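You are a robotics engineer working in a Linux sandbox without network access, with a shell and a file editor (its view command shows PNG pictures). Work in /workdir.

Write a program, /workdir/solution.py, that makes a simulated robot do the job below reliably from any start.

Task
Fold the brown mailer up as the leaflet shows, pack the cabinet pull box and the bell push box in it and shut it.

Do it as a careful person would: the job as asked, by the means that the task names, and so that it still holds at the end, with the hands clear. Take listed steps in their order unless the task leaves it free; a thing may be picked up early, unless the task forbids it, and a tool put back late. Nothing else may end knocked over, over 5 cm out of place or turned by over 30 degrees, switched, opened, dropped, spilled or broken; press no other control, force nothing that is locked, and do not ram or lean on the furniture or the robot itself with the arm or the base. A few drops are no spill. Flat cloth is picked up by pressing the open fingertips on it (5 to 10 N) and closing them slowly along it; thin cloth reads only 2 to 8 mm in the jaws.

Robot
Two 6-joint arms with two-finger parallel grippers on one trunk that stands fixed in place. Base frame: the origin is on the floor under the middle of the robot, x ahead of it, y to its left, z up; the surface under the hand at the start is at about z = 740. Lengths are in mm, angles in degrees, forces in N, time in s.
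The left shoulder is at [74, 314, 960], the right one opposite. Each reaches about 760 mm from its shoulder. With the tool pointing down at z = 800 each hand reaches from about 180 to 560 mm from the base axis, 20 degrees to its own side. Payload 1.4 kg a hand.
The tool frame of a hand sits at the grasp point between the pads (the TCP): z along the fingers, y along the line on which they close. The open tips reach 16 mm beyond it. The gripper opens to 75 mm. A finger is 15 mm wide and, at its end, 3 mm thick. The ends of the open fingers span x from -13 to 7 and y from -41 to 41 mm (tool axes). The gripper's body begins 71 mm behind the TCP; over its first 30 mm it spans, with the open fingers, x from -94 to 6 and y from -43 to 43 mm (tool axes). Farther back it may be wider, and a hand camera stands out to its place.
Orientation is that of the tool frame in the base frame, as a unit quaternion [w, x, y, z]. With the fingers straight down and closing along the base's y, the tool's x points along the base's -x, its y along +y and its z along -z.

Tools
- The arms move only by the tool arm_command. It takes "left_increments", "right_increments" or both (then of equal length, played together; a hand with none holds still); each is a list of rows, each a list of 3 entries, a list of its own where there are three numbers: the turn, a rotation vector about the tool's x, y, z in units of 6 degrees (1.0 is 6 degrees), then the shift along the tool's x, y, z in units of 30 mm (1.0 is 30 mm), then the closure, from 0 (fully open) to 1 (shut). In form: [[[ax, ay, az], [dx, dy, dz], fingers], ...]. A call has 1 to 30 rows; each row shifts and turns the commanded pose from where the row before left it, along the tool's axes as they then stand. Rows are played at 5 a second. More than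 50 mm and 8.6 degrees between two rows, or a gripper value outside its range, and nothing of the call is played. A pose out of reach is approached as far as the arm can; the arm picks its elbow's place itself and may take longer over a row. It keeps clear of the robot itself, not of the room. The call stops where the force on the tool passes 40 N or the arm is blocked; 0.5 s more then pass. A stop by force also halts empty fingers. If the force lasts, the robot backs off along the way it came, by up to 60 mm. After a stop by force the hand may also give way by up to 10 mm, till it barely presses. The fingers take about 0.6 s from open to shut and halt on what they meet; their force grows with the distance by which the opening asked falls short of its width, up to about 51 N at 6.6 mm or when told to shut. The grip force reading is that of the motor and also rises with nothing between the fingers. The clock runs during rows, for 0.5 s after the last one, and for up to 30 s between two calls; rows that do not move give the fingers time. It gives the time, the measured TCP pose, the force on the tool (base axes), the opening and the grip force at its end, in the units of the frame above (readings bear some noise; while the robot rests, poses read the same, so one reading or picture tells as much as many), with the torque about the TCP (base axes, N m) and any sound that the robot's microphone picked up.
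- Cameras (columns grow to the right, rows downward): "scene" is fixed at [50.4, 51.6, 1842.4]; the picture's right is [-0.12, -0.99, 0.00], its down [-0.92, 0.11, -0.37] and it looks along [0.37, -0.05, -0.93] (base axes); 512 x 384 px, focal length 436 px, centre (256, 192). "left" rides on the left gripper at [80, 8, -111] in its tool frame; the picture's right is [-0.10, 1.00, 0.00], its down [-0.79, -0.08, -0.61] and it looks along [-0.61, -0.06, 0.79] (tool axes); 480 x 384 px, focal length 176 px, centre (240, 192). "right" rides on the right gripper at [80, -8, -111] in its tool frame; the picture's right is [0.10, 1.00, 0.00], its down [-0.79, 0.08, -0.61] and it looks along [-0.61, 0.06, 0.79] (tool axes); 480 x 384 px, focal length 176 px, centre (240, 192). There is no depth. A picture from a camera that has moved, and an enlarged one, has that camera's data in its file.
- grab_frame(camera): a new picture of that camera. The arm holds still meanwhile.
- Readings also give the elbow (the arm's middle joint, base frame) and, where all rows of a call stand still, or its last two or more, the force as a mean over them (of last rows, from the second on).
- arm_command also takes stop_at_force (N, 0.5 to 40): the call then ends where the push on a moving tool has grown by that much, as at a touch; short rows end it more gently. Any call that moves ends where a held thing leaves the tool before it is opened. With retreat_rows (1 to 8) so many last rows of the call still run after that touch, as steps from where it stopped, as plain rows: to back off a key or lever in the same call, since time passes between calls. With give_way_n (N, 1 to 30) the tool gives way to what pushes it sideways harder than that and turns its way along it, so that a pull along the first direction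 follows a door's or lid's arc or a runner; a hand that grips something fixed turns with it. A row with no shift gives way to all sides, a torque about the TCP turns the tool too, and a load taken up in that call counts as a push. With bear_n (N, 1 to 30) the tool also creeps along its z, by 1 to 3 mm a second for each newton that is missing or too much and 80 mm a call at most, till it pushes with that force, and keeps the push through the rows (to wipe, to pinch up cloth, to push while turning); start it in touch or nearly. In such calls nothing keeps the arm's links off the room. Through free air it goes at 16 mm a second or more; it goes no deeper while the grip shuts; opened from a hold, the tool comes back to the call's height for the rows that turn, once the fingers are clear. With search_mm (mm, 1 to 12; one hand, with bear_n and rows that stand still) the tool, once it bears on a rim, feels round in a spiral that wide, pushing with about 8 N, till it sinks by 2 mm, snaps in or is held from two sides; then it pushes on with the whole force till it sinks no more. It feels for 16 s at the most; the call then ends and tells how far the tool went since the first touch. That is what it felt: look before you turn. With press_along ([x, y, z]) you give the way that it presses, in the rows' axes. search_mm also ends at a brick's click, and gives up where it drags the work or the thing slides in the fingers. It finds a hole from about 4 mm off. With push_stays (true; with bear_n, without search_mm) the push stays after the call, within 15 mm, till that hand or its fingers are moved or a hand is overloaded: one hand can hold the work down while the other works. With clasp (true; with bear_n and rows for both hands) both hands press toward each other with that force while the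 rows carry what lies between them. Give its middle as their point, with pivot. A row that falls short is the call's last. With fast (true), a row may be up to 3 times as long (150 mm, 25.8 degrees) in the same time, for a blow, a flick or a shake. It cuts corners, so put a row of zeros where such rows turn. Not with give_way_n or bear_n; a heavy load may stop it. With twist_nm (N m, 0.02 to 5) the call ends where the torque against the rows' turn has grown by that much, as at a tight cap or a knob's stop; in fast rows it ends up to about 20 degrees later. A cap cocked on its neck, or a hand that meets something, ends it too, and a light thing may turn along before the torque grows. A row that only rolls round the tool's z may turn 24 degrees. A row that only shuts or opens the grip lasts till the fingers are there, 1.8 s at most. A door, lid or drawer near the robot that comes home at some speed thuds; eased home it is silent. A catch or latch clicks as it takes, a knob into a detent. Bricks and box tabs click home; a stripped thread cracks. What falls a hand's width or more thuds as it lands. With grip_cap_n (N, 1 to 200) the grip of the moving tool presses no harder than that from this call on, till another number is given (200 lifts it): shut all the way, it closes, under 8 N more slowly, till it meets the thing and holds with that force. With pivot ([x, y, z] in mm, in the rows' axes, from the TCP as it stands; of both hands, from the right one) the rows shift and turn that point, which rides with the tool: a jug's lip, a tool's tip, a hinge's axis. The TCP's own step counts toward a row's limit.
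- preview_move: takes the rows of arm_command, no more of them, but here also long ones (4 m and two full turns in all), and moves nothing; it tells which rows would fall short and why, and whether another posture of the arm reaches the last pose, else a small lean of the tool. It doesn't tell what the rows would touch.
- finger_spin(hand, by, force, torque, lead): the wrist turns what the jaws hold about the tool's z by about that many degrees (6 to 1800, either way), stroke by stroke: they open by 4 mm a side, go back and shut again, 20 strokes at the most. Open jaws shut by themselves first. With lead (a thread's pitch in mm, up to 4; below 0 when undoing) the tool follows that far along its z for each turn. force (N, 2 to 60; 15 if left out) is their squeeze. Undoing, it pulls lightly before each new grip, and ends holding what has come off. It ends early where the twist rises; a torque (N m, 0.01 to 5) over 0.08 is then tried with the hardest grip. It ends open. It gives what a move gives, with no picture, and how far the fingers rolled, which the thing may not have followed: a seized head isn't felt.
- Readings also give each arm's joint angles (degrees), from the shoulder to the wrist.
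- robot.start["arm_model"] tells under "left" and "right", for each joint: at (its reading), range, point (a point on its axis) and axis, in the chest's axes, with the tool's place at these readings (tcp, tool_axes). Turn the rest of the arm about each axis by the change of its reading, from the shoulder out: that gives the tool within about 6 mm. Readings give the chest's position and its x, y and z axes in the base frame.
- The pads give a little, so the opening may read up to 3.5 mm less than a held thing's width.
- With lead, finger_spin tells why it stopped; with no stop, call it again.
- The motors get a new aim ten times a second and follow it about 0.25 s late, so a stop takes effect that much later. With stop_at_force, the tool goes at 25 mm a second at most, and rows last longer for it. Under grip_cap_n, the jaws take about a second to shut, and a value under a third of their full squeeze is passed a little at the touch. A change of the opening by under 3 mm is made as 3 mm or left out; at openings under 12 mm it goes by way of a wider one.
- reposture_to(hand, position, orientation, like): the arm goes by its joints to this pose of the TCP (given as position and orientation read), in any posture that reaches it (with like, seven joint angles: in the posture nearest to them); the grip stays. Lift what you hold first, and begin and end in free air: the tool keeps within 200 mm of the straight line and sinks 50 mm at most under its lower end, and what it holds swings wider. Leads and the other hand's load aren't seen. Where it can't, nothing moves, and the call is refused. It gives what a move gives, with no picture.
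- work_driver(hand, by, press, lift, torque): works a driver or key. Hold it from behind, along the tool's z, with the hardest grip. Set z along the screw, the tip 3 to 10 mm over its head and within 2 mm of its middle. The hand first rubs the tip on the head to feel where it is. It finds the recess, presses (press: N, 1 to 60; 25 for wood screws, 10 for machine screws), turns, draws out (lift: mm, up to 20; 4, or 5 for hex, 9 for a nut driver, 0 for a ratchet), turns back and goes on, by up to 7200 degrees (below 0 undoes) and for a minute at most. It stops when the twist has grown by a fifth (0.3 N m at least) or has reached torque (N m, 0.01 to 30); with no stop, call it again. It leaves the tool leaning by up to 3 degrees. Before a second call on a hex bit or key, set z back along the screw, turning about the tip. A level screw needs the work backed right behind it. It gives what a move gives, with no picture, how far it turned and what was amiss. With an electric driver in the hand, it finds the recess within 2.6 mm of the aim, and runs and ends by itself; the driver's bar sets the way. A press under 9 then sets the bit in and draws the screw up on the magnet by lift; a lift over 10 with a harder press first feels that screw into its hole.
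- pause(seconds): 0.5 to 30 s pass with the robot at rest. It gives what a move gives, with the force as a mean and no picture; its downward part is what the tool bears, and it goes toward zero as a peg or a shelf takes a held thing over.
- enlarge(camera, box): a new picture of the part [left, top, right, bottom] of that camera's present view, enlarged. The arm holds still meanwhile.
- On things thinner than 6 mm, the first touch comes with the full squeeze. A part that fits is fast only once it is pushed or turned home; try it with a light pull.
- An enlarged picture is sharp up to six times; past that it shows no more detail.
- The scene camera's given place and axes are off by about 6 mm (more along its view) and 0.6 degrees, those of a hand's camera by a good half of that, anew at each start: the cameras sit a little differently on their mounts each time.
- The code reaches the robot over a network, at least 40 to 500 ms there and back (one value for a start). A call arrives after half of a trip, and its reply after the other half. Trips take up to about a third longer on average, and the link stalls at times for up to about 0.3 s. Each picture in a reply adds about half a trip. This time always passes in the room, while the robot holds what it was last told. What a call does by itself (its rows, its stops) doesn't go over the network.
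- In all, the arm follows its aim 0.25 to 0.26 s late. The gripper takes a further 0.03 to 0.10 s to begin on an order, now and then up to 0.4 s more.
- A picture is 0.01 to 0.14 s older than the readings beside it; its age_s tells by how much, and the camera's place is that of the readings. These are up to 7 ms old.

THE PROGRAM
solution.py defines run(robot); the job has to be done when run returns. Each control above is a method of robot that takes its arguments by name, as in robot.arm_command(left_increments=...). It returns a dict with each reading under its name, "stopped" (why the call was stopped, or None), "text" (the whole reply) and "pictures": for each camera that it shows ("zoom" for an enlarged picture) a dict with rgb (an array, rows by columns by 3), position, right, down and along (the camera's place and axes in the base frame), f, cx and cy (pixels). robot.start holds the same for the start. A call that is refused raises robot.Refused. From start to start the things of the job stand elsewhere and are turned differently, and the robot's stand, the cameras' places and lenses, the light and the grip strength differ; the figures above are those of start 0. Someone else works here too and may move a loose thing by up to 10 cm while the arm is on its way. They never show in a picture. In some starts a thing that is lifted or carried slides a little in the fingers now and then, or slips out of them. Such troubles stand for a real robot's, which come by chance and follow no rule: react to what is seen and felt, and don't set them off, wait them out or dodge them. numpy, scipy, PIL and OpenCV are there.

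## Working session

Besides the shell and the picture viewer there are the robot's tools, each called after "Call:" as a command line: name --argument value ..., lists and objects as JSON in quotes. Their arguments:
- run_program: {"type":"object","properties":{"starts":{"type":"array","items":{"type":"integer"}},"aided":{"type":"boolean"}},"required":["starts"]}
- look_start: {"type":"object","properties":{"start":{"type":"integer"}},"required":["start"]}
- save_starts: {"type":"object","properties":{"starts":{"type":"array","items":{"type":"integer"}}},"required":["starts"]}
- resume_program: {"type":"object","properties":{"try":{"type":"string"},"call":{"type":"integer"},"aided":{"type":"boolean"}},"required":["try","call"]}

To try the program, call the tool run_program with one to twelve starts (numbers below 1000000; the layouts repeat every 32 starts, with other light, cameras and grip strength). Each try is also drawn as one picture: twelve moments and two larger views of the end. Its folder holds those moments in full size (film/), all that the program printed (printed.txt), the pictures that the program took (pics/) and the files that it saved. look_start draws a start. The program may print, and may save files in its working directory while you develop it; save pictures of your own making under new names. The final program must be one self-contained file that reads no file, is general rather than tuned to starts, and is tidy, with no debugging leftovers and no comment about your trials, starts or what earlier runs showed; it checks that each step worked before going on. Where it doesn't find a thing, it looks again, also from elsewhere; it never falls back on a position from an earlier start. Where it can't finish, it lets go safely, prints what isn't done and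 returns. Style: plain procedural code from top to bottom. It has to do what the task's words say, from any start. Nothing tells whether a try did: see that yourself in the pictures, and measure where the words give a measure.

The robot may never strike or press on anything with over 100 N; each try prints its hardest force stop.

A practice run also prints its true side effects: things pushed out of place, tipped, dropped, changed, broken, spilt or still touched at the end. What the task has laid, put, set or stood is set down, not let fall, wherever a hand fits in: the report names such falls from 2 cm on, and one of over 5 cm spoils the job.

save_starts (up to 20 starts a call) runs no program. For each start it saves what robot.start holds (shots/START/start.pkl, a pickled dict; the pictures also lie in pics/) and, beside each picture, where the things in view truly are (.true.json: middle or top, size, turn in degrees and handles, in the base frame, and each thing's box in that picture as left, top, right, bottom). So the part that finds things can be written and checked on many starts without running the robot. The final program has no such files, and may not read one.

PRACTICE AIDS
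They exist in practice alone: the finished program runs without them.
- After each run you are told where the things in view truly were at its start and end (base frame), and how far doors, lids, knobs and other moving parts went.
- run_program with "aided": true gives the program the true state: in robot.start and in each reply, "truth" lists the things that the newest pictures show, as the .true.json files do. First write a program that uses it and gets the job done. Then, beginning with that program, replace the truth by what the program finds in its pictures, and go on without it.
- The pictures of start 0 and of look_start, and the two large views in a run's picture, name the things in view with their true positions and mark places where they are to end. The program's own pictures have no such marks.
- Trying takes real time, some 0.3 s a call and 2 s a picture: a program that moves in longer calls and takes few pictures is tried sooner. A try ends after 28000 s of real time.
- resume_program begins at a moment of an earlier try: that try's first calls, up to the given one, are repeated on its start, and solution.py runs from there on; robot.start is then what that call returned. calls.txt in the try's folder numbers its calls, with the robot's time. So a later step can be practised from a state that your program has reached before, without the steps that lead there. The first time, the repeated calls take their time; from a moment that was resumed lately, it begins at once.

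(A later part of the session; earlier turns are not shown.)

```bash
cd /workdir && ls dev && wc -l dev/*.py && cat b.sh
```

```text
aid.py
arm.py
base.py
cal11.pkl
cal15.pkl
cal2.py
cal27.pkl
calstudy.py
check.py
clear.py
dbg.py
e1.py
e10.py
e11.py
e12.py
e13.py
e14.py
e15.py
e16.py
e17.py
e18.py
e19.py
e2.py
e20.py
e21.py
e22.py
e3.py
e4.py
e5.py
e6.py
e7.py
e8.py
e9.py
flatfit.py
fric.py
job.py
lib.py
model.py
motion.py
   15 dev/aid.py
  204 dev/arm.py
   65 dev/base.py
   20 dev/cal2.py
   41 dev/calstudy.py
   20 dev/check.py
  115 dev/clear.py
   86 dev/dbg.py
   18 dev/e1.py
   62 dev/e10.py
   18 dev/e11.py
   27 dev/e12.py
   22 dev/e13.py
   15 dev/e14.py
   23 dev/e15.py
   20 dev/e16.py
   28 dev/e17.py
   30 dev/e18.py
   12 dev/e19.py
   23 dev/e2.py
    5 dev/e20.py
   13 dev/e21.py
   17 dev/e22.py
   19 dev/e3.py
   30 dev/e4.py
   11 dev/e5.py
   36 dev/e6.py
   30 dev/e7.py
   42 dev/e8.py
   38 dev/e9.py
   48 dev/flatfit.py
   27 dev/fric.py
  445 dev/job.py
   11 dev/lib.py
   98 dev/model.py
   67 dev/motion.py
 1801 total
#!/bin/bash
# b.sh exp.py [run mark]
cd /workdir/dev; cat base.py model.py arm.py clear.py $(ls sight.py job.py 2>/dev/null) dbg.py aid.py "$1" > ../solution.py
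if [ -n "$2" ]; then f=$(ls -d /workdir/runs/${2}* | tail -1)/mark_$3.pkl; echo "RESUME = '$(base64 -w0 $f)'" >> ../solution.py; python3 -c "import pickle;print('$f call',pickle.load(open('$f','rb'))['n'])"; fi
python3 -m py_compile ../solution.py
```

```bash
cd /workdir && cat dev/base.py dev/model.py dev/arm.py dev/clear.py
```

```text
import numpy as np
import cv2
from scipy.ndimage import map_coordinates
from scipy.optimize import least_squares
from scipy.spatial.distance import cdist
from scipy.spatial.transform import Rotation

HANDS = ('left', 'right')
SIDE = {'left': -1, 'right': 1}          # sign of X in the mailer frame
OTHER = {'left': 'right', 'right': 'left'}
UP = np.array([0.0, 0.0, 1.0])


# ---------------------------------------------------------------- geometry
def unit(v):
    v = np.asarray(v, float)
    return v / np.linalg.norm(v)


def pose(R, p):
    T = np.eye(4)
    T[:3, :3], T[:3, 3] = R, p
    return T


def inv(T):
    return pose(T[:3, :3].T, -T[:3, :3].T @ T[:3, 3])


def rot(axis, degrees):
    x, y, z = unit(axis)
    K = np.array([[0, -z, y], [z, 0, -x], [-y, x, 0]])
    a = np.radians(degrees)
    return np.eye(3) + np.sin(a) * K + (1 - np.cos(a)) * K @ K


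def rotvec(R):
    return np.degrees(Rotation.from_matrix(R).as_rotvec())


def twist(d):
    """Pose from a shift (mm) and a rotation vector (degrees)."""
    return pose(Rotation.from_rotvec(np.radians(d[3:])).as_matrix(), d[:3])


def shifted(T, v):
    return pose(T[:3, :3], T[:3, 3] + v)


def axes(z, x=None, y=None):
    """Orientation with the given z, and x or y as near as can be to the one given."""
    z = unit(z)
    if x is not None:
        y = np.cross(z, x)
    x = unit(np.cross(y, z))
    return np.column_stack([x, np.cross(z, x), z])


def between(A, B, s):
    turn = Rotation.from_rotvec(np.radians(rotvec(A[:3, :3].T @ B[:3, :3])) * s).as_matrix()
    return pose(A[:3, :3] @ turn, A[:3, 3] + s * (B[:3, 3] - A[:3, 3]))


def apart(A, B):
    return np.linalg.norm(B[:3, 3] - A[:3, 3]), np.linalg.norm(rotvec(A[:3, :3].T @ B[:3, :3]))

# ---------------------------------------------------------------- the mailer's shape
# Mailer frame: origin in the middle of the floor (mid thickness), X along its length,
# Y toward the lid, Z up.  Outlines are given for the flat blank.
CARD = 3.0
HALF_X, HALF_Y, WALL = 98.2, 61.5, 66.8


def mirrored(points, sx=1, sy=1):
    return [(sx * x, sy * y) for x, y in points]


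def make_panels():
    """name -> (parent, point on the hinge, hinge axis, outline); positive angles fold up."""
    ear = [(94.9, 64.2), (148, 64.6), (151.6, 68), (151.6, 110), (126.7, 123.8), (94.9, 125.8)]
    wing = [(87.1, 130.2), (100, 133.5), (113, 141), (129, 158), (144.2, 181.3), (144.2, 220.2), (87.1, 240.5)]
    corner = [(59.1 + 23 * np.cos(a), 284.8 + 23 * np.sin(a)) for a in np.radians([0, 22, 45, 68, 90])]
    notch = [(10.5 * np.cos(a), -127.7 + 10.5 * np.sin(a)) for a in np.radians([180, 135, 90, 45, 0])]
    flap = [(82.1, 247.6)] + corner
    panels = {
        'floor': (None, (0, 0), (1, 0), [(-HALF_X, -HALF_Y), (HALF_X, -HALF_Y), (HALF_X, HALF_Y), (-HALF_X, HALF_Y)]),
        'front': ('floor', (0, -HALF_Y), (-1, 0), [(-94.9, -127.7)] + notch + [(94.9, -127.7), (94.9, -HALF_Y), (-94.9, -HALF_Y)]),
        'back': ('floor', (0, HALF_Y), (1, 0), [(-94.9, HALF_Y), (94.9, HALF_Y), (94.9, 128.3), (-94.9, 128.3)]),
        'lid': ('back', (0, 128.3), (1, 0), [(-87.1, 128.3), (87.1, 128.3), (87.1, 247.6), (-87.1, 247.6)]),
        'flap': ('lid', (0, 247.6), (1, 0), flap + mirrored(flap, -1)[::-1]),
    }
    for side, s in (('left', -1), ('right', 1)):
        for name, parent, x, outline in (
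                ('front ear', 'front', 94.9, mirrored(ear, 1, -1)[::-1]),
                ('back ear', 'back', 94.9, ear),
                ('wing', 'lid', 87.1, wing),
                ('outer', 'floor', HALF_X, [(HALF_X, -62.3), (165.2, -62.3), (165.2, 62.3), (HALF_X, 62.3)]),
                ('top', side + ' outer', 165.2, [(165.2, -59), (172, -58.7), (172, 58.7), (165.2, 59)]),
                ('inner', side + ' top', 172, [(172, -58.7), (235.8, -55.5), (235.8, 55.5), (172, 58.7)])):
            panels[side + ' ' + name] = (parent, (s * x, 0), (0, -s), mirrored(outline, s)[::s])
    return {k: (p, np.array([*at, 0.0]), np.array([*ax, 0.0]), np.array(o, float)) for k, (p, at, ax, o) in panels.items()}


PANELS = make_panels()
HINGES = [k for k in PANELS if k != 'floor']
SLOTS = [np.array([(x - 2.4, y - 12.8), (x - 2.4, y + 12.8), (x + 2.4, y + 12.8), (x + 2.4, y - 12.8)])
         for x in (-91.2, 91.2) for y in (-32.1, 32.1)]


def panel_frames(angles):
    """Pose of each panel in the mailer frame; it maps flat coordinates to folded ones."""
    frames = {'floor': np.eye(4)}
    for name in HINGES:
        parent, at, axis, _ = PANELS[name]
        R = rot(axis, angles.get(name, 0.0))
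        frames[name] = frames[parent] @ pose(R, at - R @ at)
    return frames


def inside(outline, xy):
    x, y = xy[..., 0, None], xy[..., 1, None]
    a, b = outline, np.roll(outline, -1, 0)
    crosses = (a[:, 1] > y) != (b[:, 1] > y)
    at = a[:, 0] + (y - a[:, 1]) * (b[:, 0] - a[:, 0]) / (b[:, 1] - a[:, 1] + 1e-12)
    return (crosses & (x < at)).sum(-1) % 2 == 1


def make_rim(spacing=5.0):
    """Points along all cut edges: panel number, flat place, outward normal."""
    names = list(PANELS)
    rim = []
    for k, name in enumerate(names):
        for outline in [PANELS[name][3]] + (SLOTS if name == 'floor' else []):
            for a, b in zip(outline, np.roll(outline, -1, 0)):
                length = np.linalg.norm(b - a)
                if length < 7:
                    continue
                n = max(1, int(length / spacing))
                t = (b - a) / length
                for s in (np.arange(n) + 0.5) / n:
                    rim.append([k, *(a + s * (b - a)), 0, t[1], -t[0], 0])
    rim = np.array(rim)
    covered = lambda d: np.any([inside(PANELS[n][3], rim[:, 1:3] + d * rim[:, 4:6]) for n in names], 0)
    in_slot = np.any([inside(s, rim[:, 1:3] + 0.5 * rim[:, 4:6]) for s in SLOTS], 0)
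    keep = ~covered(0.5) | in_slot
    return rim[keep, 0].astype(int), rim[keep, 1:4], rim[keep, 4:7], (covered(4.0) & ~in_slot)[keep]


RIM_PANEL, RIM_AT, RIM_OUT, RIM_SLIT = make_rim()


def camera_pose(pic):
    R = np.column_stack([pic['right'], pic['down'], pic['along']])
    return pose(Rotation.from_matrix(R).as_matrix(), pic['position'])


def apply(T, points):
    return np.asarray(points, float) @ T[:3, :3].T + T[:3, 3]


def to_pixels(pic, q):
    """Camera coordinates -> array column and row."""
    return q[..., :2] / np.maximum(q[..., 2:], 1.0) * pic['f'] + [pic['cx'] - 0.5, pic['cy'] - 0.5]


# ---------------------------------------------------------------- arms
JOINTS = [0, 1, 3, 4, 5, 6]                       # the third listed joint is a dummy
LAG = np.array([0.3, 1.0, 0.8, 0.65, 0.7, 0.6])   # degrees by which friction keeps a joint behind
STIFF = np.radians([80, 80, 80, 10, 10, 10]) * 1000   # N mm per degree
BACKLASH = np.array([0, 0, 0, 0.24, 0.17, 0.15])
robot = None
last = {}                                         # newest readings
arms = {}


def forward(hand, q):
    """Tool pose, joint axes and joint points for the joint angles q."""
    arm = arms[hand]
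    T, ax, pt = np.eye(4), [], []
    for a, p, turn in zip(arm['axis'], arm['point'], q - arm['at']):
        ax.append(T[:3, :3] @ a)
        pt.append(T[:3, :3] @ p + T[:3, 3])
        R = rot(a, turn)
        T = T @ pose(R, p - R @ p)
    return T @ arm['tool'], np.array(ax), np.array(pt)


def inverse(hand, T, q, limits=True):
    """Joint angles near q for the tool pose T, and by how much (mm) they miss it."""
    q = np.array(q, float)
    low, high = arms[hand]['range'].T
    for _ in range(40):
        P, ax, pt = forward(hand, q)
        e = np.r_[T[:3, 3] - P[:3, 3], 2.6 * rotvec(T[:3, :3] @ P[:3, :3].T)]
        if np.linalg.norm(e) < 0.02:
            break
        J = np.vstack([np.cross(ax, P[:3, 3] - pt).T, 149 * ax.T])
        step = np.degrees(np.linalg.solve(J.T @ J + 20 * np.eye(6), J.T @ e))
        q += step * min(1, 25 / np.abs(step).max())
        if limits:
            q = np.clip(q, low, high)
    return q, np.linalg.norm(e)


def read_pose(hand):
    w, x, y, z = last[hand + '_orientation']
    return pose(Rotation.from_quat([x, y, z, w]).as_matrix(), last[hand + '_position'])


def read_joints(hand):
    return inverse(hand, read_pose(hand), np.array(last[hand + '_joint angles'])[JOINTS], False)[0]


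def joint_error(hand, q, offset=None):
    """True minus read joint angles: the zero offsets, and the play taken up by the hand's weight."""
    T, ax, pt = forward(hand, q)
    weight = np.cross(T[:3, :3] @ [-35, 0, -90] + T[:3, 3] - pt, [0, 0, -0.007])
    play = BACKLASH * np.tanh((weight * ax).sum(1) / 0.1)
    return (arms[hand]['offset'] if offset is None else offset) + play


def tool_pose(hand):
    """Where the tool truly is."""
    q = read_joints(hand)
    return forward(hand, q + joint_error(hand, q))[0]


def connect(the_robot):
    global robot
    robot = the_robot
    last.update(robot.start)
    chest = np.array(last['chest position'])
    for hand in HANDS:
        m = robot.start['arm_model'][hand]
        arms[hand] = {k: np.array(m[k], float)[JOINTS] for k in ('axis', 'point', 'at', 'range')}
        arm = arms[hand]
        arm['axis'] /= np.linalg.norm(arm['axis'], axis=1, keepdims=True)
        arm['point'] += chest
        arm['tool'] = pose(Rotation.from_matrix(np.array(m['tool_axes']).T).as_matrix(), m['tcp'] + chest)
        arm.update(offset=np.zeros(6), mount=np.zeros(6), grip=0.0, trim=np.zeros(6), way=np.zeros(6),
                   lean=np.zeros(6), push=np.zeros(3), tip=TIP, load=np.zeros((0, 4)))
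        arm['sent'] = read_pose(hand)
        arm['q'] = read_joints(hand)


def aim(hand):
    """The true pose that the hand was last sent to."""
    q = arms[hand]['q']
    return forward(hand, q + joint_error(hand, q))[0]


def row_to(hand, q):
    """Command that takes the hand to the read joint angles q, leading each joint by its friction."""
    arm = arms[hand]
    T, ax, pt = forward(hand, q)
    lean = np.cross(ax, apply(T, arm['tip']) - pt) @ arm['push'] / STIFF
    arm['way'] = np.clip(arm['way'] + (q + lean - arm['q'] - arm['lean']) / 0.25, -1, 1)
    arm.update(q=q, lean=lean)
    return forward(hand, q + lean + LAG * arm['way'] + arm['trim'])[0], float(np.clip(arm['grip'], 0, 1))


def send(commands, **options):
    """Plays the commands as rows; false where the robot stopped or could not follow them."""
    rows = {hand: [] for hand in commands}
    for step in zip(*commands.values()):
        gaps = np.array([apart(arms[hand]['sent'], T) for hand, (T, _) in zip(commands, step)]).max(0)
        n = 1 + int(max(gaps[0] / 48, gaps[1] / 8.3))
        for hand, (T, grip) in zip(commands, step):
            for left in range(n, 0, -1):
                D = inv(arms[hand]['sent']) @ between(arms[hand]['sent'], T, 1 / left)
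                arms[hand]['sent'] = arms[hand]['sent'] @ D
                rows[hand].append([(rotvec(D[:3, :3]) / 6).tolist(), (D[:3, 3] / 30).tolist(), grip])
            arms[hand]['sent'] = T
    for i in range(0, len(next(iter(rows.values()))), 30):
        reply = robot.arm_command(**{h + '_increments': r[i:i + 30] for h, r in rows.items()}, **options)
        last.update(reply)
        remarks(reply)
        if reply['stopped'] or 'out of reach' in reply['text']:
            for hand in HANDS if reply['stopped'] else rows:
                relax(hand)
            return False
    return True


def relax(hand):
    """Makes the place where the hand is its commanded one."""
    T = read_pose(hand)
    arms[hand].update(sent=T, q=read_joints(hand), trim=np.zeros(6), way=np.zeros(6), lean=np.zeros(6), push=np.zeros(3))
    try:
        last.update(robot.reposture_to(hand=hand, position=last[hand + '_position'], orientation=last[hand + '_orientation']))
    except robot.Refused as why:
        print('  >> relax', why)


def move(paths, step=30.0, turn=6.0, grip=None, rest=0, push=None, gap=None, **options):
    """Takes hands along true poses (hand -> pose or list of poses), in rows of at most step mm."""
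    paths = {h: [p] if isinstance(p, np.ndarray) else list(p) for h, p in paths.items()}
    rows = {h: [] for h in paths}
    now = {h: aim(h) for h in paths}
    if grip is not None:
        for h in paths:
            arms[h]['grip'] = grip
    for goals in zip(*paths.values()):
        gaps = np.array([apart(now[h], T) for h, T in zip(paths, goals)]).max(0)
        more = {h: (push or {}).get(h, arms[h]['push']) - arms[h]['push'] for h in paths}
        n = max(1, int(np.ceil(max(gaps[0] / step, gaps[1] / turn, max(map(np.linalg.norm, more.values())) / 3))))
        for h, T in zip(paths, goals):
            for k in range(1, n + 1):
                if gap is not None:
                    arms[h]['grip'] += (1 - gap / 75 - arms[h]['grip']) / (n + 1 - k)
                arms[h]['push'] = arms[h]['push'] + more[h] / n
                error = joint_error(h, arms[h]['q'])
                q, miss = inverse(h, between(now[h], T, k / n), arms[h]['q'] + error)
                if miss > 2 and k == n:
                    print('out of reach', h, T[:3, 3].round(), round(miss), q.round())
                rows[h].append(row_to(h, q - joint_error(h, q - error)))
            now[h] = T
    for h in paths:
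        rows[h] += [row_to(h, arms[h]['q']) for _ in range(rest)]
    return send(rows, **options)


def settle(*hands, within=1.0, tries=4):
    """Trims the command till the hands have truly got to where they were sent."""
    for _ in range(tries):
        rows = {}
        for hand in hands:
            arm = arms[hand]
            if apart(aim(hand), tool_pose(hand))[0] > within:
                miss = arm['q'] - read_joints(hand)
                off = np.abs(miss) > 0.12
                back = off & (np.sign(miss) * arm['way'] < 0.9)
                arm['way'] = np.where(off, np.sign(miss), arm['way'])
                arm['trim'] = np.clip(arm['trim'] + np.where(off & ~back, miss, 0), -1.5, 1.5)
                rows[hand] = [row_to(hand, arm['q']) for _ in range(2)]
        if not rows:
            break
        send(rows)


TIP = np.array([1.5, 0.0, 15.0])                 # end of the shut fingers, tool frame


def tip_at(M, point, z, x=None, y=None, tip=TIP):
    """Tool pose with its tip at a point of the frame M, with axes given in that frame."""
    R = axes(z, x, y)
    return M @ pose(R, np.asarray(point, float) - R @ tip)


def posture(hand, T):
    """Joint angles for the tool pose T from the arm's nominal measures, and the degrees left to the nearest limit."""
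    s = SIDE[hand]
    wrist = T[:3, :3] @ [-44.3, 0, -166] + T[:3, 3] - [60, -300 * s, 960]
    yaw = np.degrees(np.arctan2(wrist[1], wrist[0]))
    R = rot(UP, -yaw) @ T[:3, :3]
    pitch = np.degrees(np.arctan2(R[0, 2], R[2, 2]))
    pitch += 360 * (pitch < -60)
    out = np.hypot(*wrist[:2]) - 20 - 74 * np.sin(np.radians(pitch))
    up = wrist[2] - 74 * np.cos(np.radians(pitch))
    span = np.hypot(out, up)
    bend = np.arccos(np.clip((span ** 2 - 264 ** 2 - 252.3 ** 2) / (2 * 264 * 252.3), -1, 1))
    shoulder = np.degrees(np.arctan2(out, up) - np.arctan2(252.3 * np.sin(bend), 264 + 252.3 * np.cos(bend)))
    elbow = np.degrees(bend) + 13.76
    q = np.array([s * yaw, shoulder, elbow, pitch - shoulder - elbow,
                  90 - s * np.degrees(np.arcsin(R[1, 2])), s * np.degrees(np.arctan2(R[1, 0], R[1, 1]))])
    low, high = arms[hand]['range'].T
    return q, min((q - low).min(), (high - q).min(), (512 - span) / 2)


# ---------------------------------------------------------------- keeping clear
world = {'M': np.eye(4), 'angles': {}, 'things': {}}     # the mailer's pose and folds; name -> (pose, half size)
TABLE = 740.0
PLATE = (pose(np.eye(3), [32, 0, 886]), np.array([133, 425, 7]))


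def finger_points():
    points = []
    for z in (15, 5, -12, -30, -48, -66):
        wide = np.interp(-z, [-15, 35, 52], [-4, -50, -94])
        thick = np.interp(-z, [-15, 12, 55], [2.5, 6.5, 22])
        points += [(x, y, z) for x in np.linspace(wide, 7, 2 + int((7 - wide) / 25)) for y in (0, thick)]
    return np.array(points)


FINGER = finger_points()
BODY = np.array([(x, y, -81, 12) for x in np.linspace(-82, -6, 5) for y in np.linspace(-31, 31, 4)]
                + [(-44, 0, z, 30) for z in (-112, -135)] + [(-44, 0, -166, 34)]
                + [(x, 0, -118, 14) for x in (-5, 15, 35, 55)] + [(86, y, -118, 21) for y in (-8, 8)], float)


def arm_balls(hand, q, gap):
    """Balls (x, y, z, radius) that stand for the arm at the true joint angles q."""
    T, _, pt = forward(hand, q)
    fingers = np.vstack([(FINGER + [0, gap / 2, 0]) * [1, s, 1] for s in (1, -1)])
    balls = np.vstack([np.c_[fingers, np.zeros(len(fingers))], BODY, arms[hand]['load']])
    balls = [np.c_[apply(T, balls[:, :3]), balls[:, 3]]]
    wrist = apply(T, [-44.3, 0, -166])
    for a, b, radius in ((pt[1], pt[2], 40), (pt[2], pt[3], 38), (pt[3], wrist, 33), (wrist, wrist + 68 * unit(pt[4] - wrist), 35)):
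        line = np.linspace(a, b, 2 + int(np.linalg.norm(b - a) / 30))
        balls.append(np.c_[line, np.full(len(line), radius)])
    return np.vstack(balls)


def gap_to_block(balls, T, half):
    return np.linalg.norm(np.maximum(np.abs(apply(inv(T), balls[:, :3])) - half, 0), axis=1) - balls[:, 3]


def blocks():
    """All that stands on the table, as blocks."""
    found = list(world['things'].values())
    for name, F in panel_frames(world['angles']).items():
        low, high = PANELS[name][3].min(0), PANELS[name][3].max(0)
        found.append((world['M'] @ F @ twist([*(low + high) / 2, 0, 0, 0, 0]), np.r_[(high - low) / 2, CARD / 2]))
    return found


def clearance(hand, joints):
    """Least distance of the arm from the things, the table, the robot's plate and the other arm, for each posture."""
    gap, other = 75 * (1 - arms[hand]['grip']), OTHER[hand]
    balls = np.array([arm_balls(hand, q + arms[hand]['offset'], gap) for q in joints])
    flat = balls.reshape(-1, 4)
    others = arm_balls(other, arms[other]['q'] + arms[other]['offset'], 75 * (1 - arms[other]['grip']))
    on_base = np.hypot(flat[:, 0] - 70, np.abs(flat[:, 1]) - 300) < 110
    gaps = [gap_to_block(flat, *block) for block in blocks()]
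    gaps += [flat[:, 2] - flat[:, 3] - TABLE, gap_to_block(flat, *PLATE) + 999 * on_base,
             (cdist(flat[:, :3], others[:, :3]) - others[:, 3]).min(1) - flat[:, 3]]
    return np.min(gaps, 0).reshape(len(joints), -1).min(1)


def rest_pose(hand):
    return pose(axes([0, 0, -1], x=[-1, 0, 0]), [270, -SIDE[hand] * 380, 950])


def joints_for(hand, T):
    q = inverse(hand, T, posture(hand, T)[0])[0]
    return q - joint_error(hand, q)


def joint_steps(hand, stops):
    """Joint angles along straight legs between the stops, a row's length apart."""
    steps = []
    for a, b in zip(stops, stops[1:]):
        poses = [forward(hand, a + s * (b - a))[0] for s in np.linspace(0, 1, 7)]
        gaps = np.array([apart(A, B) for A, B in zip(poses, poses[1:])]).max(0) * 6
        n = int(np.ceil(max(gaps[0] / 32, gaps[1] / 5.5, 1e-3)))
        steps += [a + k / n * (b - a) for k in range(1, n + 1)]
    return steps


def route(hand, end):
    """The shortest of a few ways to the joint angles that keeps clear, else the one that keeps clearest."""
    start = arms[hand]['q']
    def detours(q):
        T = forward(hand, q)[0]
        inward = unit([60 - T[0, 3], -300 * SIDE[hand] - T[1, 3], 0])
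        outward = np.array([0, -SIDE[hand], 0])
        shifts = (70 * UP, -70 * T[:3, 2], 110 * inward + 40 * UP, 110 * outward + 30 * UP)
        return [[]] + [[inverse(hand, shifted(T, v), q)[0]] for v in shifts]
    ways = [[start] + a + home + b + [end] for a in detours(start) for b in detours(end)
            for home in ([], [joints_for(hand, rest_pose(hand))])]
    ways.sort(key=lambda way: np.linalg.norm(np.diff(way, axis=0), axis=1).sum() + 10 * len(way))
    first, final = clearance(hand, [start, end])
    best = (-np.inf, None)
    for way in ways:
        steps = joint_steps(hand, way)
        k = np.arange(len(steps))
        need = np.minimum(25, np.minimum(first + 4 * k, final + 4 * k[::-1]) - 3)
        spare = (clearance(hand, steps) - need).min()
        best = max(best, (spare, steps), key=lambda b: b[0])
        if spare > 0:
            break
    if best[0] < 0: print('  !! route', hand, round(best[0]), round(first), round(final))
    return best[1]


def swing(goals, grip=None, rest=0):
    """Takes hands to true poses in free air, by their joints."""
    for hand in goals if grip is not None else ():
        arms[hand]['grip'] = grip
    ways = {hand: route(hand, joints_for(hand, T)) for hand, T in goals.items()}
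    n = max(map(len, ways.values())) + rest
    return send({hand: [row_to(hand, q) for q in way + way[-1:] * (n - len(way))] for hand, way in ways.items()})
```

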